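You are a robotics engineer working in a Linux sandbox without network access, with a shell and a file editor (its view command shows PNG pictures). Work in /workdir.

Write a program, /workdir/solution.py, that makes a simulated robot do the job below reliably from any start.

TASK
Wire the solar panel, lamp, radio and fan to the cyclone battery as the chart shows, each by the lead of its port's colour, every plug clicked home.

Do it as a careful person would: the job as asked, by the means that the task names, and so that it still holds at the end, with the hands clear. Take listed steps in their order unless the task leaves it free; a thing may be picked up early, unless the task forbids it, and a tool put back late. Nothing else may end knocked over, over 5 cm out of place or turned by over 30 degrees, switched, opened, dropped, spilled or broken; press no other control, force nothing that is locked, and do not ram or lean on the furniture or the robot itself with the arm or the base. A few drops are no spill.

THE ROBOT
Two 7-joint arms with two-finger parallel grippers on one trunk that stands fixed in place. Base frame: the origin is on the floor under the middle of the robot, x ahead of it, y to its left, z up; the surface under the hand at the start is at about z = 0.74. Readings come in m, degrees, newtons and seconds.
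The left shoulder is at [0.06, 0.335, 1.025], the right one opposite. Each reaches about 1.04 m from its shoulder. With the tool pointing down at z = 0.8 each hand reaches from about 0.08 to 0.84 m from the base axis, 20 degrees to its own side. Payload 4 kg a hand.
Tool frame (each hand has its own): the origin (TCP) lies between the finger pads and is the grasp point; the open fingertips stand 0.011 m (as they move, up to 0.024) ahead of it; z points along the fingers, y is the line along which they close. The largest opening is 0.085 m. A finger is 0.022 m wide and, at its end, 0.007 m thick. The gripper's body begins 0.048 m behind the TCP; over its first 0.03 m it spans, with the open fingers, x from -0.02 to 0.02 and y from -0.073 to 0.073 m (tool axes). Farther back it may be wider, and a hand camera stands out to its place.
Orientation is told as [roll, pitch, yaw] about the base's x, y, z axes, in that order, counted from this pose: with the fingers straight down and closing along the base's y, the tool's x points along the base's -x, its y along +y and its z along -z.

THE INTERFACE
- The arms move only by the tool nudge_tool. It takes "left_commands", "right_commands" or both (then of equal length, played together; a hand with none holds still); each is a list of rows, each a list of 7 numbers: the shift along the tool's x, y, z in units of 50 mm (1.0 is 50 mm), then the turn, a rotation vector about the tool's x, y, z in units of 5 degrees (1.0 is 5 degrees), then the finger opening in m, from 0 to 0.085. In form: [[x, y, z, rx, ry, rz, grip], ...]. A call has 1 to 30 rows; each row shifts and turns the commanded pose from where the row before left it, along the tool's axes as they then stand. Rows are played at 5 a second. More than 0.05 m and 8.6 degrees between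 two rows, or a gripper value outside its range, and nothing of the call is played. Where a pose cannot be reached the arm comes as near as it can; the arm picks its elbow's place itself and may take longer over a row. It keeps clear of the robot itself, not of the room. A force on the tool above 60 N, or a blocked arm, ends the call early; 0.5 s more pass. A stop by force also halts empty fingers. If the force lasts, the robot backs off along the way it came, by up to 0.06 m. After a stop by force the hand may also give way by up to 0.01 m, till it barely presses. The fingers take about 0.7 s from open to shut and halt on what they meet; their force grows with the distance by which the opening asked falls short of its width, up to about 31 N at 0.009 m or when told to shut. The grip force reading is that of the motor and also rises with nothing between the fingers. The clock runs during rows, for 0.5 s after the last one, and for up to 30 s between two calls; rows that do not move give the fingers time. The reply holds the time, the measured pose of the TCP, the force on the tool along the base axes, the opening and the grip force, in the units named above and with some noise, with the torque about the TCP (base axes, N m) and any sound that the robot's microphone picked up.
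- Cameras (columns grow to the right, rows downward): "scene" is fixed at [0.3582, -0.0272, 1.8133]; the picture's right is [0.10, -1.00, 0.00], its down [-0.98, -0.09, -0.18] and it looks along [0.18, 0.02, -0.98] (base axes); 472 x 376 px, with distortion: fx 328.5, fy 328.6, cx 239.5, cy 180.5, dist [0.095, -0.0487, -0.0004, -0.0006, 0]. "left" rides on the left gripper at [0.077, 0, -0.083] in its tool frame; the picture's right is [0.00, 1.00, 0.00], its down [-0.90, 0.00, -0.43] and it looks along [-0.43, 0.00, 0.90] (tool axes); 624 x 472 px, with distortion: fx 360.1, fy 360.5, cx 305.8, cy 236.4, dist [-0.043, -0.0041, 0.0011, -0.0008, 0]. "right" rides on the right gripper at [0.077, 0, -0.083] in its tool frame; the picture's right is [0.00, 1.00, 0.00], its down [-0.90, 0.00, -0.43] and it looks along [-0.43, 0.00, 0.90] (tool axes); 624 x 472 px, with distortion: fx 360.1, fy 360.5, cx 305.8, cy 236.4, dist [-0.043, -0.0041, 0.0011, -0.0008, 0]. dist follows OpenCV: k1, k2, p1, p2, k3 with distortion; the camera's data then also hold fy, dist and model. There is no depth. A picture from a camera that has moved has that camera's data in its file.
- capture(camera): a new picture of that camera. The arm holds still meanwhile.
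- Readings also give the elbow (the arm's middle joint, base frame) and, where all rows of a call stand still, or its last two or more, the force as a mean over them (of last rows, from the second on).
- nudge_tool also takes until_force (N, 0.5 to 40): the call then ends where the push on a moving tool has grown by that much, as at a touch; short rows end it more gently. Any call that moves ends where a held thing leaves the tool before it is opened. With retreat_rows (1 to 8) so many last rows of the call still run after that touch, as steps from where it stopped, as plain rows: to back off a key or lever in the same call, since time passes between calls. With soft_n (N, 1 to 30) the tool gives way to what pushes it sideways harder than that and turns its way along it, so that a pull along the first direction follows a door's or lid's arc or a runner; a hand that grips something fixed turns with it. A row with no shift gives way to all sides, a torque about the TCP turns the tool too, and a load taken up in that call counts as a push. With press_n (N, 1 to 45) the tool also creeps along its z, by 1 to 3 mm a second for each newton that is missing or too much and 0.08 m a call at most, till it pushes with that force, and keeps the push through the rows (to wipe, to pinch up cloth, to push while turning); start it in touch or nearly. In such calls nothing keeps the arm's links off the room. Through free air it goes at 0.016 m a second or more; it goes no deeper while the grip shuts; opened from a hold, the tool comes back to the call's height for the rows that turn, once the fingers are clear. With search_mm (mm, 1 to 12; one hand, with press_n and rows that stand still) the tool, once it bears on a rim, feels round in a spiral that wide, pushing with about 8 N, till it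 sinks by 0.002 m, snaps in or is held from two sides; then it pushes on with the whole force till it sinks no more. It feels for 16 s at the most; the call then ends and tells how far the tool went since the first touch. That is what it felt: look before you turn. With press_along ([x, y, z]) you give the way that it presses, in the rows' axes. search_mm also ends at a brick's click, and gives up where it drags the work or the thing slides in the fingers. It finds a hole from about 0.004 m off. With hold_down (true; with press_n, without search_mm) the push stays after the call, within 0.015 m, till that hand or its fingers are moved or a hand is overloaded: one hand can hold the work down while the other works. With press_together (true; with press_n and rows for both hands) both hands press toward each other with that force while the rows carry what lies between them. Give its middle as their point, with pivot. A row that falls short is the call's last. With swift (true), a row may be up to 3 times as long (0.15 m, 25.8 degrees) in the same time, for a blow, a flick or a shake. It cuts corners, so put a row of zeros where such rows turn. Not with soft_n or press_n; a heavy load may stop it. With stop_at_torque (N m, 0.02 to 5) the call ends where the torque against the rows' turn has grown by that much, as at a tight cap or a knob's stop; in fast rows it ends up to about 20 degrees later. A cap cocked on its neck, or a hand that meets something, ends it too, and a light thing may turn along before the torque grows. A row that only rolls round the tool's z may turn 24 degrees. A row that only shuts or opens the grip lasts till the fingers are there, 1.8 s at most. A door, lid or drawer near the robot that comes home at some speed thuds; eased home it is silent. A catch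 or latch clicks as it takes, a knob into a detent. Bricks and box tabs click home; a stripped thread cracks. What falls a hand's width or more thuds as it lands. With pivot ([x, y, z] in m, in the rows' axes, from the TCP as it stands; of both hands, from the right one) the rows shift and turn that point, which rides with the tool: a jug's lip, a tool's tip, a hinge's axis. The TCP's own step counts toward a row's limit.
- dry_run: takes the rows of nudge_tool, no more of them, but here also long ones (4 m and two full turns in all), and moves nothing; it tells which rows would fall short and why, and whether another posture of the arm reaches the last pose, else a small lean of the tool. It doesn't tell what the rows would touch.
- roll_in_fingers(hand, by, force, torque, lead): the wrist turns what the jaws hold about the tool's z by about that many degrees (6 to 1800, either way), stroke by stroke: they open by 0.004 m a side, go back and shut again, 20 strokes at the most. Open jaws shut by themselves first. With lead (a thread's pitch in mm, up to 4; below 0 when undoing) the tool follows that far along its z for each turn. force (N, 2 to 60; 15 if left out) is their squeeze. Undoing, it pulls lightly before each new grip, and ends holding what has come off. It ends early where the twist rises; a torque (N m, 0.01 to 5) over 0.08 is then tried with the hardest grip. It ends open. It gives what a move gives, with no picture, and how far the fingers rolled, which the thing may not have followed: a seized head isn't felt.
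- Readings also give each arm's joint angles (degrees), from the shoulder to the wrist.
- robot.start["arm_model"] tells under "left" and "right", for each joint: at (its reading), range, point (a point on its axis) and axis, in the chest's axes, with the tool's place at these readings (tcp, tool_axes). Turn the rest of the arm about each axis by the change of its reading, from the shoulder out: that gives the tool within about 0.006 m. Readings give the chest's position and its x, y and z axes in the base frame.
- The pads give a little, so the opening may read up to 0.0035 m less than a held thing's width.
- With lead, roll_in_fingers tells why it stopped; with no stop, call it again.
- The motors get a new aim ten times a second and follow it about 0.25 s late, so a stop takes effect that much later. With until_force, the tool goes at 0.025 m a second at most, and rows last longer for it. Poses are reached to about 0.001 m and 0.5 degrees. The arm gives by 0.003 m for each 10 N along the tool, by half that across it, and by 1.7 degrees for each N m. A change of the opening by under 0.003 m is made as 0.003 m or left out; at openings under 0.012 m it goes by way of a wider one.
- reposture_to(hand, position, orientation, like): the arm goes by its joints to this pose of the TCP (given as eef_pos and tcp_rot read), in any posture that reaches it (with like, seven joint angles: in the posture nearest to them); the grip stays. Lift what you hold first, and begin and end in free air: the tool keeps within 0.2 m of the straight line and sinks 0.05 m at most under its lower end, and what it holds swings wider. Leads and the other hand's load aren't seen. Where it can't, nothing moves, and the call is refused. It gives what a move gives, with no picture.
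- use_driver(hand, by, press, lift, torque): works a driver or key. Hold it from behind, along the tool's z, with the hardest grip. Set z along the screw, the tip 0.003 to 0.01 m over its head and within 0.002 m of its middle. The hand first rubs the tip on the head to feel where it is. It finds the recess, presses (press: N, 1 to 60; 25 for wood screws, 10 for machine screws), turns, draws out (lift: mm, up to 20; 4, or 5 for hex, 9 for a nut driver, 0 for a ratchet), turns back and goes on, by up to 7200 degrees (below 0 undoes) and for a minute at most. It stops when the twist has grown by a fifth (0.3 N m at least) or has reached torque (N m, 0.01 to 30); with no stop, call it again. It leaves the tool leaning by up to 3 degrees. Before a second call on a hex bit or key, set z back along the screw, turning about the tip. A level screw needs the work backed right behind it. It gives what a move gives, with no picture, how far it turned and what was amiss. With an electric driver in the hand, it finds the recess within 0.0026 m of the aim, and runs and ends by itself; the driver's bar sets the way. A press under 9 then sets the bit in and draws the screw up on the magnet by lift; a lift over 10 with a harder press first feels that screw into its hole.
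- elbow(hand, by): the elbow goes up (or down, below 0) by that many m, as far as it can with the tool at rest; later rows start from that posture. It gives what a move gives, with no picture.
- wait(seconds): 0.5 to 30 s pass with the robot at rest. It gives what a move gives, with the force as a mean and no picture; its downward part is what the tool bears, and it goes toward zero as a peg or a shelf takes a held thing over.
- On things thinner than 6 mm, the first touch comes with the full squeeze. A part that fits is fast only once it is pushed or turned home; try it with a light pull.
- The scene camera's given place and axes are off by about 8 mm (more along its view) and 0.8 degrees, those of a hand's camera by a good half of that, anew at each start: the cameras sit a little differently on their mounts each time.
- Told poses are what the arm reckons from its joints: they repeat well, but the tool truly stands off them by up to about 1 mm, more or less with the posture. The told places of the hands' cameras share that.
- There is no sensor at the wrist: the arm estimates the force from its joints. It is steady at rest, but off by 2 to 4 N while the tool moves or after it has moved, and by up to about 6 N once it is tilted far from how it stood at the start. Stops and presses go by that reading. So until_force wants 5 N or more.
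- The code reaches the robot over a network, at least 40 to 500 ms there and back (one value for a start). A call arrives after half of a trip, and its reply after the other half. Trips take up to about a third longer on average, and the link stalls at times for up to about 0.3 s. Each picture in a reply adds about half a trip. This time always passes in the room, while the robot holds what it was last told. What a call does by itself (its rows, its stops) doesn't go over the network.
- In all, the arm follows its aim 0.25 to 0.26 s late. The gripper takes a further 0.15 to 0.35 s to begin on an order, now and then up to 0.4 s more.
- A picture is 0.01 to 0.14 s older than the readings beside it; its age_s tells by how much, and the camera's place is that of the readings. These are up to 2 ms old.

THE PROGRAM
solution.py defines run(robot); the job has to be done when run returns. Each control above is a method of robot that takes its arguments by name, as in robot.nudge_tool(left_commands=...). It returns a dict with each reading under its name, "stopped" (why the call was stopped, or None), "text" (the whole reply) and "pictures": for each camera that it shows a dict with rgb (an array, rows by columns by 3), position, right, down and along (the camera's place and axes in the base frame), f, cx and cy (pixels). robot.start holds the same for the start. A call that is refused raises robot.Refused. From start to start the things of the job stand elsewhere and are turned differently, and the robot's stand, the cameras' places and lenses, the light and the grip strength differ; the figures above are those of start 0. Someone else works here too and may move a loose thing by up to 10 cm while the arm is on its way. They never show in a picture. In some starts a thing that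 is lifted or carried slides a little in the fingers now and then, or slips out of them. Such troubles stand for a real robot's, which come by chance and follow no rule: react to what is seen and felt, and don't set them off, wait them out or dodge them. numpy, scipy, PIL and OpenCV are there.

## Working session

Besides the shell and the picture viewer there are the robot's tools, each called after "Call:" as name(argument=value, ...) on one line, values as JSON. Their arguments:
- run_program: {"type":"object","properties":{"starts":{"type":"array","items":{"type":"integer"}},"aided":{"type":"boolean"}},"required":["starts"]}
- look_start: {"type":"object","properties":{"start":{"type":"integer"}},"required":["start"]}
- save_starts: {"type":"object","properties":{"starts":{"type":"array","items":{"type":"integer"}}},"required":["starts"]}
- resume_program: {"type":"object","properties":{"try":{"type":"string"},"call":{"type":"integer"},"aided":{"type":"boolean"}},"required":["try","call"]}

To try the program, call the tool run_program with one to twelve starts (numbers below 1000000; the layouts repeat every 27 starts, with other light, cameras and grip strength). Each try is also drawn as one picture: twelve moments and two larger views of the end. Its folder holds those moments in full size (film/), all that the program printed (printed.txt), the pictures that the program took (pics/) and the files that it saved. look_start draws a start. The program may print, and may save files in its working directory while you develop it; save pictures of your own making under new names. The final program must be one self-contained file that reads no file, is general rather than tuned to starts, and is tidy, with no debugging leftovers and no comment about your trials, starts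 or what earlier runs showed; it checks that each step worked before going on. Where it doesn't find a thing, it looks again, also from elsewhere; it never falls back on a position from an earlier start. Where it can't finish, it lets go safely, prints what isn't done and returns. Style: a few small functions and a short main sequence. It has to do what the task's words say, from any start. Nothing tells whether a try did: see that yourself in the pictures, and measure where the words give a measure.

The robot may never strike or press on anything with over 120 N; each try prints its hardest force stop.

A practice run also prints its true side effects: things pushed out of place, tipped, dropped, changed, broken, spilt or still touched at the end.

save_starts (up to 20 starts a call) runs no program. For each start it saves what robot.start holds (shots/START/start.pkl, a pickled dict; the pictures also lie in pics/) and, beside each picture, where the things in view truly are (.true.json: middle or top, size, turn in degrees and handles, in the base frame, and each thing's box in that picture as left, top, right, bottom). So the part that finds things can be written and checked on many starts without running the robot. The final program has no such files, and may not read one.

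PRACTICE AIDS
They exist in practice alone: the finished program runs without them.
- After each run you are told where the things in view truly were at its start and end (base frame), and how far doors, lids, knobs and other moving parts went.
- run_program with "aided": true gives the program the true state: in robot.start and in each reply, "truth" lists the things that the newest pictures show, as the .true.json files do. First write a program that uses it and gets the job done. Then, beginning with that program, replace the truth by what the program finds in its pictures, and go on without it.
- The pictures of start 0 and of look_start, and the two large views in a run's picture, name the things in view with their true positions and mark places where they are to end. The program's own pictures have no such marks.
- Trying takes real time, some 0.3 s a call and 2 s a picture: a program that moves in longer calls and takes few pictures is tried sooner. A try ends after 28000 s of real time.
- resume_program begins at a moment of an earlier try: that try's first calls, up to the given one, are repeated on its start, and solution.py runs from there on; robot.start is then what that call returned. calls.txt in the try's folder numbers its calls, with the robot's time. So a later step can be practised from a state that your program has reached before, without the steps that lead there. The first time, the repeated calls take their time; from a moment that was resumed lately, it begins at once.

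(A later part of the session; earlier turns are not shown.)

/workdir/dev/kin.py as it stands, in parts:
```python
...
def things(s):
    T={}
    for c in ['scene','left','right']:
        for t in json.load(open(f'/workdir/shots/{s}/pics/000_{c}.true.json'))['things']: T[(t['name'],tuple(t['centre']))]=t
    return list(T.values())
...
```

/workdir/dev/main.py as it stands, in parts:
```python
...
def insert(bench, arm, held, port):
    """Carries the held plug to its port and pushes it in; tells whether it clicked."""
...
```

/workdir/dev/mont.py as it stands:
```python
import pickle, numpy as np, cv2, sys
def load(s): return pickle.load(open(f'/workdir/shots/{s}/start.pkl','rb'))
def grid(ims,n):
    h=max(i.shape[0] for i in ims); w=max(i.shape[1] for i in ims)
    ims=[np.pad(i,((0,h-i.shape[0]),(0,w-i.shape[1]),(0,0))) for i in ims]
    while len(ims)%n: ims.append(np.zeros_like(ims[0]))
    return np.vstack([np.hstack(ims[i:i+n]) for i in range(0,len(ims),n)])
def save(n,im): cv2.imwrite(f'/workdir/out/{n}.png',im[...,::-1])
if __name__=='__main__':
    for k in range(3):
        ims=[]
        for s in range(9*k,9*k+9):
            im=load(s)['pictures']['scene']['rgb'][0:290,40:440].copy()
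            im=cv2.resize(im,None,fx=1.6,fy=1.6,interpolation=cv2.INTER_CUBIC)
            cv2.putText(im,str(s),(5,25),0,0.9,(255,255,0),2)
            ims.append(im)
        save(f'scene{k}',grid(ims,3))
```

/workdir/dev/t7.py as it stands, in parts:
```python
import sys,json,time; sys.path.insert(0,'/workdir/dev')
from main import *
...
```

```bash
cd /workdir/runs/011_start1; cut -c1-220 log.txt | sed -n 1,175p
```

```text
  1     5 .repos l [ 379.7  549.9 1080.1] [0.0, -0.1, 49.8] F [1.7, 0.9, -1.0] w 0.0853 q [-84, 26, -75, 87, 25, 86, 139]  
  2     9 .repos r [ 380.3 -550.1 1079.5] [0.0, 0.0, -49.9] F [0.7, -0.7, 0.2] w 0.0853 q [-84, 26, -74, 87, 25, 86, 139]  
  2     9 >find_ports 
  3    11   .nudge l [ 351.7  199.9 1050.1] [0.1, -14.8, 0.0] F [-0.2, 1.9, 0.7] w 0.0853 q [-94, 9, -130, 113, 18, 62, 138]  
  4    13   .nudge l [ 349.8  199.8 1050.4] [-0.4, -15.0, 0.1] F [0.0, 1.7, 0.6] w 0.0853 q [-94, 10, -130, 114, 18, 61, 137]  
  5    13   .pic 005_left
  6    16   .repos l [ 380.2  550.5 1079.6] [-0.2, 0.1, 49.7] F [1.1, 0.5, -1.0] w 0.0853 q [-84, 26, -76, 87, 25, 87, 139]  
  7    19   .nudge r [ 349.8 -199.3 1049.8] [0.0, -14.9, 0.1] F [0.7, -0.7, -1.1] w 0.0853 q [-95, 9, -131, 113, 18, 62, 138]  
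  8    20   .nudge r [ 350.4 -200.6 1051.2] [0.0, -14.9, 0.0] F [0.5, -0.5, -0.8] w 0.0853 q [-95, 10, -130, 113, 18, 62, 138]  
  9    20   .pic 009_right
  9    20 <find_ports (<redD [547.  342.4 782. ] -2.6> <redB [557.9  22.8 782. ] 1.8> <yellowB [557.6  70.2 782. ] 1.5> <yellowD [525.8 167.  782. ] 8.2> <blueB [557.7 -72.2 782. ] 0.9> <blueD [ 526.5 -203.4  782. ] 4.9>
  9    20 >calibrate  right
 10    23   .nudge r [457.2  -0.6 958. ] [-0.1, -15.3, 0.0] F [0.5, -2.3, 0.2] w 0.0853 q [-108, -31, -135, 92, -16, 53, 154]  
 11    24   .nudge r [503.   -1.8 957.5] [0.1, -14.7, -0.2] F [-1.1, -1.3, -0.5] w 0.0853 q [-115, -35, -137, 85, -19, 56, 158]  
 12    24   .pic 012_right
 13    27   .nudge r [522.5  28.4 920.7] [0.1, -20.0, -39.9] F [1.3, -1.0, -0.5] w 0.0853 q [-109, -51, -126, 70, -22, 68, 115]  
 14    27   .pic 014_right
 15    30   .nudge r [528.8 -15.3 924.6] [-0.6, -15.3, 26.7] F [-0.1, -0.8, -0.2] w 0.0853 q [-144, -31, -175, 90, -1, 44, 175]   !! right hand out of reach, approached as far as the arm can: row 9 (row 9: joint 3, 7 at 
 16    30   .pic 016_right
 17    33   .nudge r [488.8  -0.5 900.9] [0.1, -33.0, 0.2] F [0.7, -0.3, 0.3] w 0.0853 q [-102, -36, -136, 107, -2, 21, 137]  
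 18    33   .pic 018_right
 19    35   .nudge r [519.4  67.1 904.6] [-28.0, -19.8, 0.1] F [1.0, -0.9, -0.7] w 0.0853 q [-112, -62, -138, 49, -2, 84, 133]  
 20    35   .pic 020_right
 21    38   .nudge r [532.2 -43.7 917.2] [17.4, -12.7, -0.5] F [-0.4, -1.0, -1.0] w 0.0853 q [-154, -28, -175, 99, -23, 37, 176]   !! right hand out of reach, approached as far as the arm can: row 7 (row 7: joint 3, 7 at
 22    38   .pic 022_right
 23    40   .nudge r [539.8  -1.3 879.9] [-0.2, -21.7, -0.1] F [-0.2, -2.2, 0.2] w 0.0853 q [-124, -38, -154, 92, -5, 35, 146]  
 24    40   .pic 024_right
 24    40 <calibrate mount [ 2.6 -3.1  0.1] [0.15, -0.04, -0.0] z 782.3 n 26 p90 0.80
 24    40 >calibrate  left
 25    42   .nudge r [455.3  -1.5 879.7] [-0.2, -21.7, -0.2] F [0.6, -1.5, -0.9] w 0.0853 q [-112, -33, -149, 104, -3, 31, 139]  
 26    44   .nudge r [ 454.7   -0.8 1050.6] [-0.2, -21.7, -0.2] F [1.3, -1.4, 0.2] w 0.0853 q [-110, -21, -147, 87, 3, 59, 138]  
 27    48   .repos r [ 380.2 -549.9 1079.4] [0.0, -0.1, -50.2] F [-0.5, 0.3, 0.1] w 0.0853 q [-84, 26, -75, 87, 25, 86, 138]  
 28    52   .nudge l [ 458.2   -1.3 1048.1] [0.2, -14.9, 0.3] F [1.0, 2.2, -0.1] w 0.0853 q [11, 34, -62, 80, 44, 80, 106]  
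 29    53   .nudge l [503.2  -0.  957.7] [-0.2, -15.0, 0.0] F [0.4, 1.0, 1.5] w 0.0853 q [10, 42, -58, 85, 51, 69, 103]  
 30    53   .pic 030_left
 31    56   .nudge l [523.  -31.1 920.7] [0.3, -20.0, 39.9] F [-0.7, 0.2, 0.7] w 0.0853 q [29, 49, -41, 69, 51, 80, 66]  
 32    56   .pic 032_left
 33    59   .nudge l [529.   16.  924.9] [0.1, -15.2, -30.0] F [1.2, 1.3, 0.8] w 0.0853 q [-1, 48, -66, 89, 57, 62, 134]  
 34    59   .pic 034_left
 35    62   .nudge l [490.5  -0.4 900.5] [-0.1, -32.9, 0.2] F [1.4, 1.9, 1.1] w 0.0853 q [32, 33, -28, 107, 68, 44, 74]  
 36    62   .pic 036_left
 37    64   .nudge l [517.5 -70.  904.2] [28.2, -20.1, -0.3] F [0.7, 2.0, 0.2] w 0.0853 q [51, 58, -15, 49, 43, 92, 109]  
 38    64   .pic 038_left
 39    67   .nudge l [533.7  48.9 916.9] [-20.1, -11.9, 0.2] F [1.0, 0.2, 2.0] w 0.0853 q [-6, 36, -45, 98, 22, 35, 138]  
 40    67   .pic 040_left
 41    69   .nudge l [539.4  -1.  880.5] [-0.2, -22.1, 0.1] F [0.4, 0.5, 0.2] w 0.0853 q [30, 38, -19, 93, 42, 42, 107]  
 42    69   .pic 042_left
 42    69 <calibrate mount [ 0.  -0.3 12.5] [-0.05, -0.5, 0.08] z 781.9 n 28 p90 1.04
 42    69 >back_up  (<redB [557.9  22.8 782. ] 1.8> <greenB [557.5 -24.8 782. ] 1.1> <yellowB [557.6  70.2 782. ] 1.5> <blueB [557.7 -72.2 782. ] 0.9>)
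 42    69   >look_at_port  <redB [557.9  22.8 782. ] 1.8>
 43    72     .nudge l [539.4  22.9 883.8] [0.2, -11.6, -0.1] F [-1.6, -0.3, 0.8] w 0.0 q [21, 40, -26, 85, 31, 53, 122]  
 44    72     .pic 044_left
 44    72     >update_port   <redB [557.9  22.8 782. ] 1.8>
 44    72     <update_port True <redB [554.6  22.8 782. ] 0.1>
 44    72   <look_at_port None <redB [554.6  22.8 782. ] 0.1>
 45    74   .nudge l [457.   23.5 883.6] [0.2, -11.7, 0.0] F [1.4, 1.8, 0.6] w 0.0 q [25, 33, -27, 99, 32, 47, 112]  
 46    75   .nudge l [ 456.2   22.8 1049.7] [0.2, -11.7, 0.0] F [0.4, 1.1, -0.1] w 0.0 q [22, 24, -31, 81, 22, 72, 124]  
 47    81   .repos l [ 379.5  550.1 1079.8] [-0.2, -0.1, 49.9] F [2.2, 0.4, -0.5] w 0.0 q [-84, 26, -75, 87, 25, 86, 139]  
 48    85   .nudge r [ 453.9    0.  1050.9] [0.2, -19.9, 0.3] F [0.1, -1.5, 0.1] w 0.0 q [10, 30, -62, 85, 47, 75, 103]  
 49    87   .nudge r [513.9  -1.9 841.1] [0.0, -20.2, 0.1] F [0.0, -1.6, 0.8] w 0.0 q [14, 48, -48, 97, 68, 54, 86]  
 50    88   .nudge r [523.8  -1.3 801.3] [-0.2, -19.7, -0.3] F [-0.1, -2.0, 0.3] w 0.0 q [16, 53, -45, 96, 71, 51, 84]  
 51    90   .nudge r [536.5  -0.6 801.4] [-0.1, -19.4, 0.2] F [-3.4, -4.0, 2.1] w 0.0 q [15, 53, -45, 94, 70, 51, 87] {'until_force': 30} STOP
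 52    92   .nudge r [511.6  -0.8 820.3] [0.1, -20.1, -0.1] F [1.0, -1.5, -0.4] w 0.0 q [16, 50, -46, 98, 70, 51, 84]  
 52    92   >look_at_port  <redB [555.1  22.8 782. ] 0.1>
 53    93     .nudge r [456.1  -0.2 850.4] [0.1, -20.1, 0.0] F [0.5, -1.1, -0.7] w 0.0 q [18, 43, -48, 104, 66, 52, 79]  
 54    95     .nudge r [ 456.6    0.  1050.2] [0.2, -20.1, 0.0] F [-0.6, -2.1, -0.1] w 0.0 q [11, 30, -61, 85, 46, 75, 103]  
 55   100     .repos r [ 379.7 -550.6 1080.2] [0.1, -0.1, -49.9] F [0.1, -0.2, -0.6] w 0.0 q [-84, 25, -74, 87, 24, 86, 140]  
 56   104     .nudge l [ 456.    22.1 1049.8] [-0.1, -11.8, 0.2] F [1.5, 1.1, 0.0] w 0.0 q [6, 33, -64, 80, 41, 80, 110]  
 57   106     .nudge l [537.6  23.6 883.3] [0.4, -12.1, -0.2] F [0.4, 2.8, 0.7] w 0.0 q [8, 49, -54, 85, 54, 64, 106]  
 58   106     .pic 058_left
 58   106     >update_port   <redB [555.1  22.8 782. ] 0.1>
 58   106     <update_port True <redB [555.2  22.8 782. ] -0.0>
 58   106   <look_at_port None <redB [555.2  22.8 782. ] -0.0>
 58   106 <back_up None
 58   106 >back_up  (<greenD [ 538.7 -349.   782. ] -2.9>)
 58   106   >look_at_port  <greenD [ 538.7 -349.   782. ] -2.9>
 59   108     .nudge l [455.4  23.3 883.2] [0.4, -12.1, -0.3] F [0.9, 1.8, 0.8] w 0.0 q [9, 43, -56, 99, 54, 59, 95]  
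 60   110     .nudge l [ 455.4   23.3 1050.2] [0.3, -12.1, -0.3] F [0.9, 1.0, -0.1] w 0.0 q [6, 33, -65, 81, 42, 81, 109]  
 61   115     .repos l [ 380.1  550.1 1079.9] [-0.2, 0.0, 49.9] F [1.3, 1.4, 0.2] w 0.0 q [-84, 26, -75, 87, 25, 86, 139]  
 62   117     .nudge r [ 456.6 -348.3 1050. ] [0.0, -12.1, -0.3] F [0.8, -1.0, -0.4] w 0.0 q [-66, 25, -88, 101, 31, 68, 151]  
 63   119     .nudge r [ 519.9 -349.   883.3] [0.0, -11.7, 0.1] F [1.3, -1.2, 0.3] w 0.0 q [-43, 40, -62, 109, 52, 49, 136]  
 64   119     .pic 064_right
 64   119     >update_port   <greenD [ 538.7 -349.   782. ] -2.9>
 64   119     <update_port True <greenD [ 536.5 -344.7  782. ] -3.6>
 64   119   <look_at_port None <greenD [ 536.5 -344.7  782. ] -3.6>
 65   121   .nudge r [ 496.  -344.5  840.8] [0.1, -20.1, -0.1] F [1.8, -0.6, -0.2] w 0.0 q [-37, 34, -48, 125, 72, 26, 114]  
 66   122   .nudge r [ 505.6 -344.3  800.4] [0.2, -20.1, -0.1] F [0.4, -1.5, -0.3] w 0.0 q [-28, 38, -35, 125, 86, 20, 100]  
 67   125   .nudge r [ 538.4 -347.7  797.9] [-0.4, -17.9, 0.3] F [-1.2, -0.9, 0.4] w 0.0 q [-30, 42, -40, 117, 73, 26, 116] {'until_force': 30} STOP
 68   127   .nudge r [ 513.5 -347.   818.3] [-0.6, -18.3, 0.4] F [1.6, -1.7, -0.5] w 0.0 q [-32, 38, -42, 121, 71, 26, 117]  
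 68   127   >look_at_port  <greenD [ 557.  -344.7  782. ] -3.6>
 69   128     .nudge r [ 539.2 -345.   883.2] [0.3, -12.2, -0.1] F [0.9, -1.0, -0.2] w 0.0 q [-40, 40, -58, 106, 49, 48, 139]  
 70   128     .pic 070_right
 70   128     >update_port   <greenD [ 557.  -344.7  782. ] -3.6>
 70   128     <update_port True <greenD [ 555.3 -350.3  782. ] -0.2>
 70   128   <look_at_port None <greenD [ 555.3 -350.3  782. ] -0.2>
 70   128 <back_up None
 70   128 >back_up  (<blueD [ 526.5 -203.4  782. ] 4.9>)
 70   128   >look_at_port  <blueD [ 526.5 -203.4  782. ] 4.9>
 71   130     .nudge r [ 455.6 -345.3  883.8] [0.0, -11.9, -0.1] F [0.9, -0.3, 0.1] w 0.0 q [-47, 31, -62, 120, 48, 41, 136]  
 72   132     .nudge r [ 455.5 -203.3  883.8] [0.0, -11.9, -0.1] F [0.4, -0.2, 0.0] w 0.0 q [-19, 32, -56, 116, 49, 44, 114]  
 73   134     .nudge r [ 508.8 -203.8  883.6] [0.3, -12.2, -0.1] F [-0.7, -0.3, 0.0] w 0.0 q [-18, 37, -54, 108, 49, 48, 119]  
 74   134     .pic 074_right
 74   134     >update_port   <blueD [ 526.5 -203.4  782. ] 4.9>
 74   134     <update_port True <blueD [ 523.8 -200.4  782. ] 5.8>
 74   134   <look_at_port None <blueD [ 523.8 -200.4  782. ] 5.8>
 75   136   .nudge r [ 483.2 -199.9  841.7] [-0.4, -20.0, 0.1] F [0.0, -2.4, 0.4] w 0.0 q [-5, 32, -38, 122, 68, 30, 94]  
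 76   137   .nudge r [ 493.7 -199.8  800.2] [0.3, -20.1, -0.1] F [0.0, -2.2, 0.3] w 0.0 q [1, 36, -28, 123, 82, 24, 82]  
 77   140   .nudge r [ 535.3 -196.1  799.4] [0.3, -18.6, 0.6] F [-23.0, 2.6, 3.8] w 0.0 q [-4, 41, -33, 114, 70, 28, 99] {'until_force': 30} 
 78   142   .nudge r [ 522.3 -200.8  820.2] [0.0, -20.0, 0.1] F [1.7, -1.9, -0.5] w 0.0 q [-4, 37, -34, 117, 70, 28, 97]  
 78   142   >look_at_port  <blueD [ 565.8 -200.4  782. ] 5.8>
 79   143     .nudge r [ 544.  -198.2  883.1] [0.0, -11.1, 0.4] F [-7.2, 0.7, 0.1] w 0.0 q [-16, 41, -53, 100, 49, 52, 123]  
 80   143     .pic 080_right
 80   143     >update_port   <blueD [ 565.8 -200.4  782. ] 5.8>
 80   143     <update_port True <blueD [ 557.9 -189.7  782. ] 4.6>
 80   143   <look_at_port None <blueD [ 557.9 -189.7  782. ] 4.6>
 80   143 <back_up None
 80   143 >back_up  (<yellowD [525.8 167.  782. ] 8.2>)
 80   143   >look_at_port  <yellowD [525.8 167.  782. ] 8.2>
 81   145     .nudge r [ 459.9 -200.3  882.3] [-0.1, -11.7, 0.1] F [1.2, -1.0, 0.0] w 0.0 q [-18, 32, -55, 116, 48, 44, 114]  
 82   147     .nudge r [ 459.8 -200.3 1050.8] [-0.1, -11.9, 0.2] F [0.5, -1.0, -0.4] w 0.0 q [-32, 20, -71, 97, 28, 69, 135]  
 83   150     .repos r [ 380.  -549.8 1080.2] [0.1, 0.0, -49.8] F [1.0, -0.5, -0.2] w 0.0 q [-84, 26, -74, 87, 24, 86, 139]  
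 84   153     .nudge l [ 455.3  166.7 1049.5] [0.0, -11.9, -0.1] F [1.3, 1.8, -0.1] w 0.0 q [-26, 24, -74, 95, 33, 71, 126]  
 85   155     .nudge l [507.6 167.1 883.8] [0.0, -11.9, -0.1] F [1.8, 1.2, 1.1] w 0.0 q [-13, 39, -56, 105, 52, 52, 113]  
 86   155     .pic 086_left
 86   155     >update_port   <yellowD [525.8 167.  782. ] 8.2>
 86   155     <update_port True <yellowD [522.7 165.2 782. ] 8.6>
 86   155   <look_at_port None <yellowD [522.7 165.2 782. ] 8.6>
 87   157   .nudge l [482.2 165.9 840.8] [0.1, -20.3, 0.0] F [1.2, -0.1, 0.6] w 0.0 q [-1, 34, -40, 120, 70, 33, 89]  
 88   158   .nudge l [492.4 165.2 800.7] [-0.2, -19.8, 0.1] F [0.5, 1.6, 0.3] w 0.0 q [2, 39, -34, 120, 79, 30, 81]  
 89   161   .nudge l [531.7 162.1 799.8] [0.3, -18.5, -0.5] F [-2.7, 2.3, 1.3] w 0.0 q [-1, 43, -37, 112, 71, 34, 94] {'until_force': 30} STOP
 90   163   .nudge l [507.  162.1 819.4] [0.2, -18.6, -0.4] F [1.6, 2.3, 1.1] w 0.0 q [-1, 39, -38, 116, 69, 34, 93]  
 90   163   >look_at_port  <yellowD [550.5 165.2 782. ] 8.6>
 91   164     .nudge l [532.5 165.1 883.6] [0.0, -12.2, -0.2] F [1.2, 1.3, 1.2] w 0.0 q [-12, 41, -55, 101, 52, 53, 116]  
 92   164     .pic 092_left
 92   164     >update_port   <yellowD [550.5 165.2 782. ] 8.6>
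 92   164     <update_port True <yellowD [549.  164.8 782. ] 12.4>
 92   164   <look_at_port None <yellowD [549.  164.8 782. ] 12.4>
 92   164 <back_up None
 92   164 >back_up  (<redD [547.  342.4 782. ] -2.6>)
 92   164   >look_at_port  <redD [547.  342.4 782. ] -2.6>
 93   166     .nudge l [477.7 165.3 883.8] [0.1, -12.1, -0.1] F [-0.4, 1.2, -0.1] w 0.0 q [-13, 36, -56, 110, 51, 49, 110]  
 94   168     .nudge l [476.3 342.1 883.3] [0.0, -12.1, -0.1] F [0.7, 1.4, 0.9] w 0.0 q [-46, 35, -63, 117, 51, 44, 134]  
 95   170     .nudge l [529.6 342.6 883.9] [-0.1, -11.7, 0.2] F [0.4, 1.7, -0.1] w 0.0 q [-41, 40, -61, 107, 51, 49, 136]  
 96   170     .pic 096_left
 96   170     >update_port   <redD [547.  342.4 782. ] -2.6>
 96   170     <update_port True <redD [544.7 340.2 782. ] -3.6>
 96   170   <look_at_port None <redD [544.7 340.2 782. ] -3.6>
 97   172   .nudge l [503.8 340.3 840.9] [0.0, -19.8, -0.2] F [0.7, 2.0, 1.6] w 0.0 q [-35, 34, -46, 123, 70, 26, 116]  
 98   173   .nudge l [514.6 340.5 800.7] [0.2, -20.3, 0.3] F [1.3, 3.2, 1.6] w 0.0 q [-26, 37, -33, 124, 84, 19, 101]  
 99   175   .nudge l [537.4 337.2 798.1] [-0.3, -18.7, -0.4] F [1.5, 2.2, -0.3] w 0.0 q [-28, 41, -38, 118, 74, 24, 114] {'until_force': 30} STOP
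100   177   .nudge l [512.7 337.2 818.1] [-0.3, -18.8, -0.3] F [1.7, 1.4, 0.9] w 0.0 q [-30, 37, -40, 122, 71, 23, 115]  
100   177   >look_at_port  <redD [556.2 340.2 782. ] -3.6>
101   178     .nudge l [537.6 340.1 883.1] [0.0, -12.0, -0.1] F [2.2, 2.1, 1.5] w 0.0 q [-39, 40, -58, 106, 49, 48, 138]  
102   178     .pic 102_left
102   178     >update_port   <redD [556.2 340.2 782. ] -3.6>
102   178     <update_port True <redD [556.  335.7 782. ] 0.1>
102   178   <look_at_port None <redD [556.  335.7 782. ] 0.1>
102   178 <back_up None
102   178 >plug_in  <redD [556.  335.7 782. ] 0.1>
102   178   >find_plug  <redD [556.  335.7 782. ] 0.1>
103   180     .nudge l [478.9 340.2 883.4] [0.1, -11.9, 0.0] F [1.3, 1.1, 0.8] w 0.0848 q [-44, 34, -60, 116, 48, 43, 136]  
104   182     .nudge l [435.8 315.5 946.3] [0.0, 0.1, 0.1] F [0.9, 0.2, 0.1] w 0.0848 q [-44, 32, -69, 106, 33, 65, 144]  
105   183     .nudge l [435.8 315.6 946.3] [0.0, 0.1, 0.1] F [0.9, 0.2, 0.1] w 0.0848 q [-44, 32, -69, 106, 33, 65, 144]  
106   183     .pic 106_left
106   183     >find_plugs  red (<redD [556.  335.7 782. ] 0.1> <redB [555.2  22.8 782. ] -0.0> <yellowB [558.1  70.2 782. ] 1.5> <yellowD [549.  164.8 782. ] 12.4> <blueB [558.2 -72.2 782. ] 0.9> <blueD [ 557.9 -189.7  7
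106   183       ~fit <[479.  346.5 746.5] 3.4> pitch -0.0 score 1.00 moved [-1.   1.4  0. ] | err [-0.  -0.3  0.5] yaw 0 tilt 90
106   183     <find_plugs (<[479.  346.5 746.5] 3.4>)
106   183   <find_plug (<[479.  346.5 746.5] 3.4> ) <redD [556.  335.7 782. ] 0.1>
106   183   >choose_grasp  <[479.  346.5 746.5] 3.4> <redD [556.  335.7 782. ] 0.1>
106   183   <choose_grasp (left 20) <redD [556.  335.7 782. ] 0.1>
106   183   >pick  left <[479.  346.5 746.5] 3.4> red 20
107   186     .nudge l [440.1 344.4 814.7] [0.1, -20.3, 3.1] F [-0.2, 1.7, 0.6] w 0.0196 q [-37, 35, -48, 136, 98, 27, 83]  
108   186     .pic 108_left
108   186     ~fit <[478.9 346.2 746.6] 3.6> pitch 0.0 score 0.93 moved [-0.1 -0.3  0.1] | err [-0.1 -0.5  0.6] yaw 1 tilt 90
109   188     .nudge l [450.4 343.9 786.3] [-0.1, -19.9, 3.7] F [0.6, 1.4, 2.0] w 0.0196 q [-35, 42, -46, 135, 106, 30, 76]  
```

```bash
cd /workdir/runs/011_start1; cut -c1-200 log.txt | sed -n 176,200p; grep -n -B2 "update_port False" log.txt | grep pic | head -20; ls pics | head -5
```

```text
110   190     .nudge l [455.9 345.3 768.4] [-0.1, -19.9, 3.7] F [0.6, 1.3, 2.0] w 0.0196 q [-34, 46, -46, 135, 111, 33, 72] {'until_force': 8} 
111   192     .nudge l [455.9 345.3 768.5] [-0.1, -19.9, 3.7] F [0.7, 1.2, 2.0] w 0.0127 q [-34, 46, -46, 135, 111, 33, 72]  
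111   192   <pick <[-14.2   0.   28.5] -180.0>
111   192   >insert  left <[-14.2   0.   28.5] -180.0> <redD [556.  335.7 782. ] 0.1>
112   194     .nudge l [456.6 344.7 833.4] [-0.1, -19.9, 3.7] F [1.0, 1.4, 0.1] w 0.0127 q [-38, 33, -49, 132, 83, 26, 98]  
113   195     .nudge l [487.8 306.1 834.1] [0.0, -20.3, 0.0] F [1.0, 2.2, 1.2] w 0.0127 q [-32, 36, -50, 127, 80, 29, 100]  
114   195     .pic 114_left
114   195     ~fit <[510.7 304.8 812.6] -0.2> pitch 0.2 score 0.55 moved [-0.3 -1.3  0.3] | err [-0.3 -1.2  0.9] yaw -0 tilt 91
114   195     >update_port   <redD [556.  335.7 782. ] 0.1>
114   195     <update_port False <redD [556.  335.7 782. ] 0.1>
114   195   <insert TROUBLE the red port of the solar panel is not where it was seen
114   195   >let_go left
115   197     .nudge l [487.8 305.7 834.3] [-0.1, -20.0, -0.1] F [0.5, 1.9, -0.6] w 0.0248 q [-32, 36, -50, 126, 79, 30, 101]  
116   199     .nudge l [469.8 306.  881.4] [-0.1, -20.0, 0.0] F [-0.3, 0.9, 0.3] w 0.0248 q [-40, 30, -60, 126, 64, 33, 115]  
116   199   <let_go None
116   199 <plug_in TROUBLE the red port of the solar panel is not where it was seen
116   199 >plug_in  <redB [555.2  22.8 782. ] -0.0>
116   199   >find_plug  <redB [555.2  22.8 782. ] -0.0>
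117   202     .nudge l [435.5  42.8 946.2] [-0.1, 0.0, -0.1] F [-0.1, 0.4, 0.8] w 0.0853 q [2, 42, -63, 88, 38, 74, 110]  
118   203     .nudge l [435.7  43.1 946.3] [-0.1, 0.0, -0.1] F [0.0, 0.5, 0.8] w 0.0853 q [2, 42, -63, 88, 38, 73, 110]  
119   203     .pic 119_left
119   203     >find_plugs  red (<redD [556.  335.7 782. ] 0.1> <redB [555.2  22.8 782. ] -0.0> <yellowB [558.1  70.2 782. ] 1.5> <yellowD [549.  164.8 782. ] 12.4> <blueB [558.2 -72.2 782. ] 0.9> <blu
119   203       ~fit <[509.8  35.9 746.5] 2.8> pitch -0.0 score 0.97 moved [-1.2  1.  -0. ] | err [ 0.7 -0.9 -0.5] yaw -0 tilt 90
119   203       ~fit <[511.8 302.2 746.5] -15.0> pitch -0.0 score 0.90 moved [-0.7 -1.1 -0. ] | err [ 0.4  3.5 -0.5] yaw 1 tilt 90
119   203     <find_plugs (<[509.8  35.9 746.5] 2.8> <[511.8 302.2 746.5] -15.0>)
000_left.json
000_left.png
000_right.json
000_right.png
000_scene.json
```

```bash
cd /workdir; cat > dev/show.py <<'E'
"""show.py RUN NAME n1 n2 ...: montage of a run's pictures (upright)."""
import sys,glob,cv2,numpy as np
sys.path.insert(0,'/workdir/dev')
from mont import grid
def path(run,n): return glob.glob(f'/workdir/runs/{run}*/pics/{int(n):03d}_*.png')[0]
if __name__=='__main__':
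    run=sys.argv[1]; ims=[]
    for n in sys.argv[2:]:
        im=cv2.imread(path(run,n))[::-1,::-1].copy(); cv2.putText(im,n,(5,22),0,0.8,(0,255,255),2); ims.append(im)
    cv2.imwrite('/workdir/out/show.png',grid(ims,min(len(ims),3 if len(ims)>4 else 2)))
E
ls runs/011_start1/pics | grep png | tr '\n' ' '; grep -n -B3 "update_port False" runs/011_start1/log.txt | grep pic | head; head -20 runs/011_start1/calls.txt
```

```text
000_left.png 000_right.png 000_scene.png 007_left.png 012_right.png 016_right.png 018_right.png 021_right.png 023_right.png 025_right.png 028_right.png 030_right.png 039_left.png 041_left.png 044_left.png 046_left.png 048_left.png 051_left.png 053_left.png 056_left.png 075_left.png 082_right.png 090_right.png 094_right.png 102_right.png 109_left.png 116_left.png 120_left.png 127_left.png 132_left.png 134_left.png 141_left.png 147_left.png 149_left.png 156_left.png 161_left.png 163_left.png 170_left.png 176_left.png 178_left.png 184_left.png 190_left.png 192_left.png 199_left.png 203_left.png 206_left.png 212_left.png 216_left.png 219_left.png 225_left.png 230_left.png 232_left.png 239_left.png 247_right.png 249_right.png 256_right.png 261_right.png 263_right.png 270_right.png 275_right.png 277_right.png 284_right.png 289_right.png 291_right.png 298_right.png 303_right.png 305_right.png 313_right.png 318_right.png 321_right.png 327_right.png 333_right.png 335_right.png 341_right.png 347_right.png 349_right.png 356_right.png 182-114   195     .pic 114_left
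215-127   214     .pic 127_left
247-140   234     .pic 140_left
280-153   253     .pic 153_left
313-166   273     .pic 166_left
345-178   291     .pic 178_left
377-190   309     .pic 190_left
410-203   328     .pic 203_left
475-231   375     .pic 231_right
508-244   394     .pic 244_right
1 5.0 s reposture_to
2 8.6 s reposture_to
3 11.3 s nudge_tool
4 12.6 s nudge_tool
5 12.9 s capture
6 16.4 s reposture_to
7 19.1 s nudge_tool
8 20.4 s nudge_tool
9 20.6 s capture
10 23.0 s nudge_tool
11 24.5 s nudge_tool
12 24.7 s capture
13 27.2 s nudge_tool
14 27.4 s capture
15 30.4 s nudge_tool
16 30.6 s capture
17 32.7 s nudge_tool
18 32.9 s capture
19 35.3 s nudge_tool
20 35.5 s capture
```

```bash
cd /workdir; cat > dev/show.py <<'E'
"""show.py RUN n1 n2 ...: montage of a run's pictures (upright), by call number."""
import sys,glob,cv2,json,numpy as np
sys.path.insert(0,'/workdir/dev')
from mont import grid
def folder(run): return sorted(glob.glob(f'/workdir/runs/{run}*'))[0]
def index(run):
    d=folder(run); calls=[int(l.split()[0]) for l in open(d+'/calls.txt') if 'capture' in l]
    pics=sorted((p for p in glob.glob(d+'/pics/*.png') if not p.split('/')[-1].startswith('000')),key=lambda p:int(p.split('/')[-1].split('_')[0]))
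    return dict(zip(calls[-len(pics):],pics))
def path(run,n): return index(run)[int(n)]
def picture(run,n):
    p=path(run,n); j=json.load(open(p[:-4]+'.json')); j['rgb']=cv2.imread(p)[...,::-1].copy(); return j
if __name__=='__main__':
    run=sys.argv[1]; ims=[]
    for n in sys.argv[2:]:
        im=cv2.imread(path(run,n))[::-1,::-1].copy(); cv2.putText(im,n,(5,22),0,0.8,(0,255,255),2); ims.append(im)
    cv2.imwrite('/workdir/out/show.png',grid(ims,min(len(ims),3 if len(ims)>4 else 2)))
E
python dev/show.py 011 114 127 166 178 80 231; cat runs/011_start1/pics/147_left.json | head -c 900
```

```text
{"position": [0.3591, 0.0424, 1.0296], "right": [0.0027, 1.0, -0.0028], "down": [0.9029, -0.0012, 0.43], "along": [0.43, -0.0036, -0.9029], "f": 360.1, "cx": 305.8, "cy": 236.4, "fy": 360.5, "dist": [-0.043, -0.0041, 0.0011, -0.0008, 0], "model": "radial", "age_s": 0.091}
```

View /workdir/out/show.png

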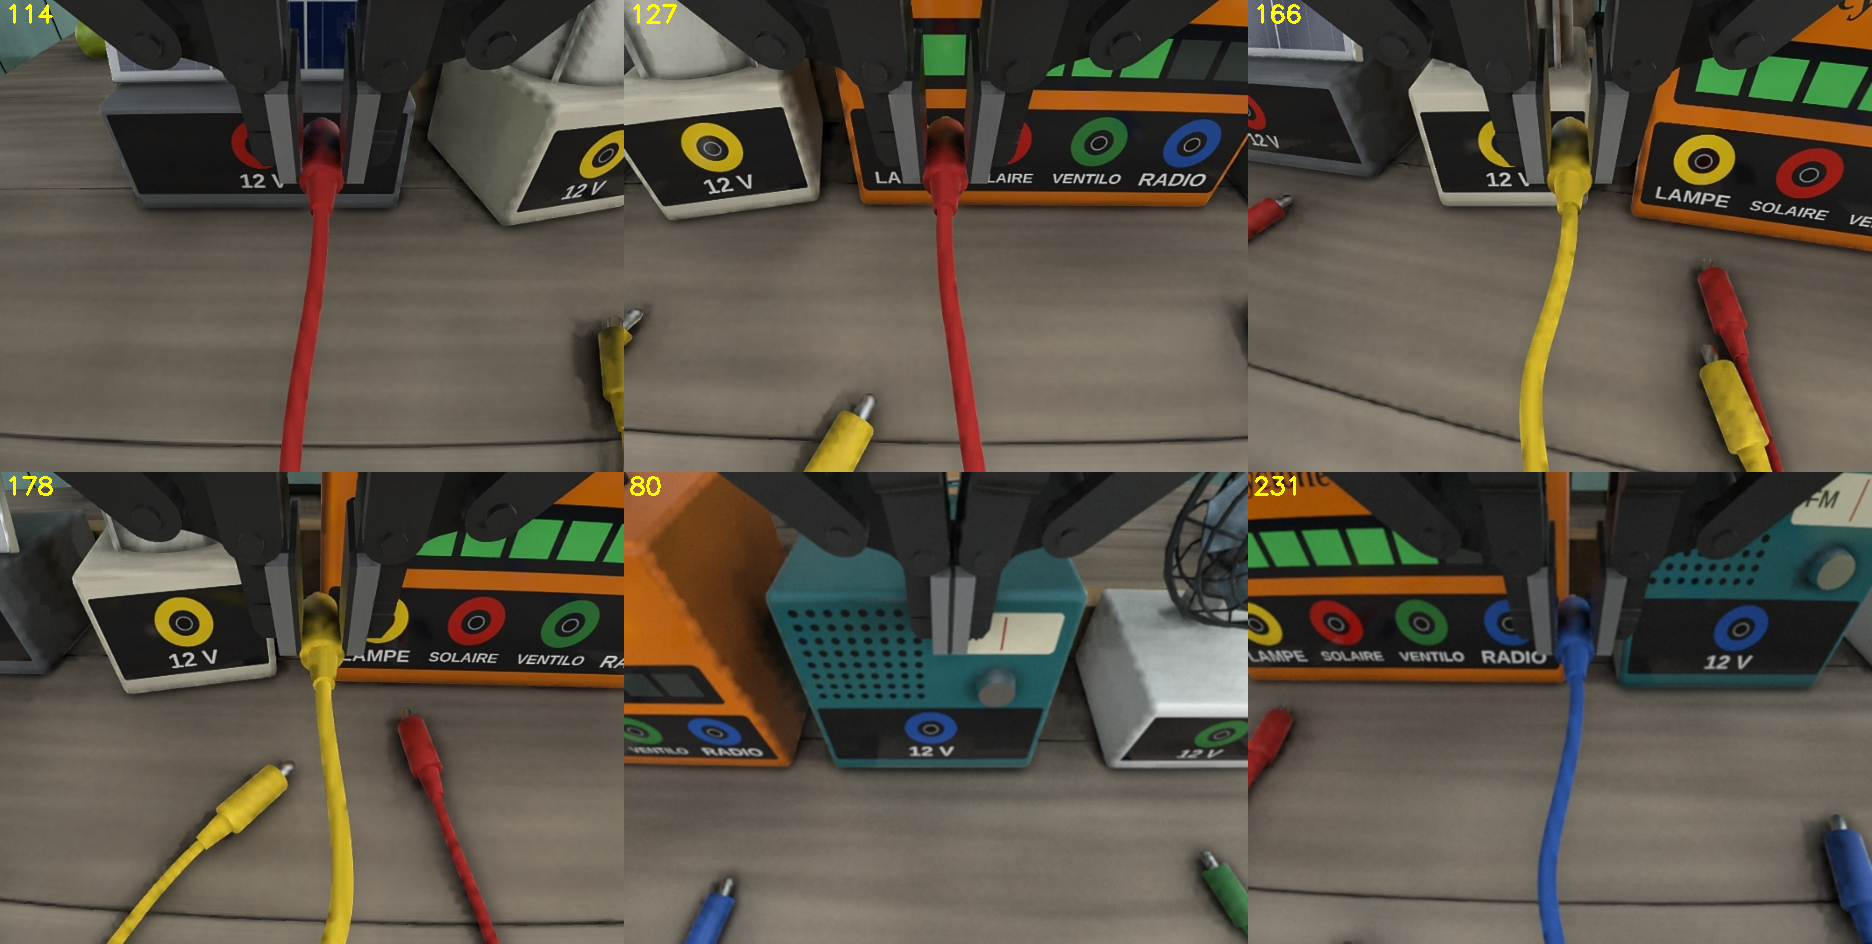

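```bash
cd /workdir; grep -n -B24 "insert TROUBLE the blue plug slipped" runs/011_start1/log.txt | cut -c1-190; python - <<'E'
import sys; sys.path.insert(0,'/workdir/dev')
from kin import things
for s in range(27):
    T={t['name']:t for t in things(s)}
    b=T['cyclone battery']
    print(s,b['centre'][:2],b['yaw'],[ (n.split()[-1],round((b['centre'][0]-T[n]['centre'][0])*1e3),T[n]['yaw']+90) for n in T if 'plug' not in n and 'lead' not in n and n!='cyclone battery'])
print(T)
E
```

```text
422-206   334     .nudge l [ 471.8   97.  1049.6] [-0.2, -20.1, 1.5] F [0.6, 1.5, -0.9] w 0.0248 q [24, 13, -17, 96, 20, 58, 130]  
423-207   339     .repos l [ 379.8  549.9 1079.6] [0.2, -0.3, 49.8] F [2.2, 0.7, 0.2] w 0.0248 q [-84, 25, -74, 87, 24, 86, 140]  
424-208   342     .nudge r [ 435.1 -169.4 1049.2] [-0.2, -0.3, 0.2] F [0.3, -0.3, -0.4] w 0.0853 q [-23, 30, -73, 88, 29, 83, 128]  
425-209   344     .nudge r [ 435.7 -169.7  945.9] [0.1, 0.3, 0.1] F [0.4, -0.8, 0.4] w 0.0853 q [-20, 36, -68, 100, 36, 68, 122]  
426-210   344     .pic 210_right
427-210   344     >find_plugs  blue (<redD [556.  335.7 782. ] 0.1> <redB [555.2  22.8 782. ] -0.0> <yellowB [558.1  70.2 782. ] 1.5> <yellowD [549.  164.8 782. ] 12.4> <blueB [558.2 -72.2 7
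428-210   344       ~fit <[ 444.6 -204.6  746.5] -10.5> pitch -0.0 score 0.94 moved [-0.3  1.   0. ] | err [-1.2 -0.2  0.5] yaw -0 tilt 90
429-210   344       ~fit <[478.7 -83.3 746.5] -10.3> pitch -0.0 score 0.96 moved [-0.3  1.3  0. ] | err [-0.2  0.3  0.5] yaw -0 tilt 90
430-210   344     <find_plugs (<[ 444.6 -204.6  746.5] -10.5> <[478.7 -83.3 746.5] -10.3>)
431-210   344   <find_plug (<[ 444.6 -204.6  746.5] -10.5> ) <blueD [ 557.9 -189.7  782. ] 4.6>
432-210   344   >choose_grasp  <[ 444.6 -204.6  746.5] -10.5> <blueD [ 557.9 -189.7  782. ] 4.6>
433-210   344   <choose_grasp (right 20) <blueD [ 557.9 -189.7  782. ] 4.6>
434-210   344   >pick  right <[ 444.6 -204.6  746.5] -10.5> blue 20
435-211   347     .nudge r [ 405.7 -197.9  814.7] [-0.1, -20.0, -10.5] F [1.9, -1.3, -0.3] w 0.02 q [13, 29, -24, 134, 82, 25, 58]  
436-212   347     .pic 212_right
437-212   347     ~fit <[ 444.5 -204.6  746.6] -10.2> pitch -0.0 score 0.85 moved [-0.1 -0.   0.1] | err [-1.2 -0.2  0.6] yaw -0 tilt 90
438-213   349     .nudge r [ 415.3 -198.9  786.3] [-0.1, -19.9, -10.5] F [1.6, -0.7, -0.2] w 0.02 q [15, 34, -22, 134, 95, 25, 47]  
439-214   351     .nudge r [ 423.5 -200.9  767.9] [0.1, -20.3, -10.1] F [0.2, -1.5, 1.3] w 0.02 q [13, 38, -22, 134, 104, 27, 39] {'until_force': 8} 
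440-215   352     .nudge r [ 423.4 -200.9  767.8] [0.1, -20.3, -10.1] F [0.2, -1.5, 1.2] w 0.0127 q [13, 38, -22, 134, 104, 27, 39]  
441-215   352   <pick <[-12.8   0.   27.4] -180.0>
442-215   352   >insert  right <[-12.8   0.   27.4] -180.0> <blueD [ 557.9 -189.7  782. ] 4.6>
443-216   354     .nudge r [ 423.2 -200.9  833.4] [0.1, -20.3, -10.1] F [0.7, -1.4, 0.2] w 0.0 q [10, 26, -25, 132, 72, 25, 72]  STOP !! stopped in row 6 (right hand): the held thing left th
444-217   356     .nudge r [ 489.4 -164.7  833.4] [0.0, -20.5, 4.5] F [-0.2, -1.2, -0.7] w 0.0 q [4, 32, -31, 121, 68, 26, 96]  
445-218   356     .pic 218_right
446:218   356   <insert TROUBLE the blue plug slipped out of the fingers
0 [0.641, -0.004] -91.0 [('lamp', 21, 10.0), ('panel', -6, 1.0)]
1 [0.605, 0.0] -90.0 [('radio', 31, 6.0), ('fan', 18, -4.0), ('lamp', 33, 9.0)]
2 [0.555, -0.05] -90.0 [('lamp', 16, 5.0), ('radio', 8, 9.0), ('fan', 11, 1.0)]
3 [0.599, -0.045] -86.0 [('lamp', 6, 11.0), ('panel', 15, -8.0), ('radio', 9, 2.0)]
4 [0.48, -0.042] -89.0 [('lamp', -25, 0.0), ('panel', 5, 9.0), ('radio', -8, 1.0)]Traceback (most recent call last):
  File "<stdin>", line 5, in <module>
KeyError: 'cyclone battery'
```

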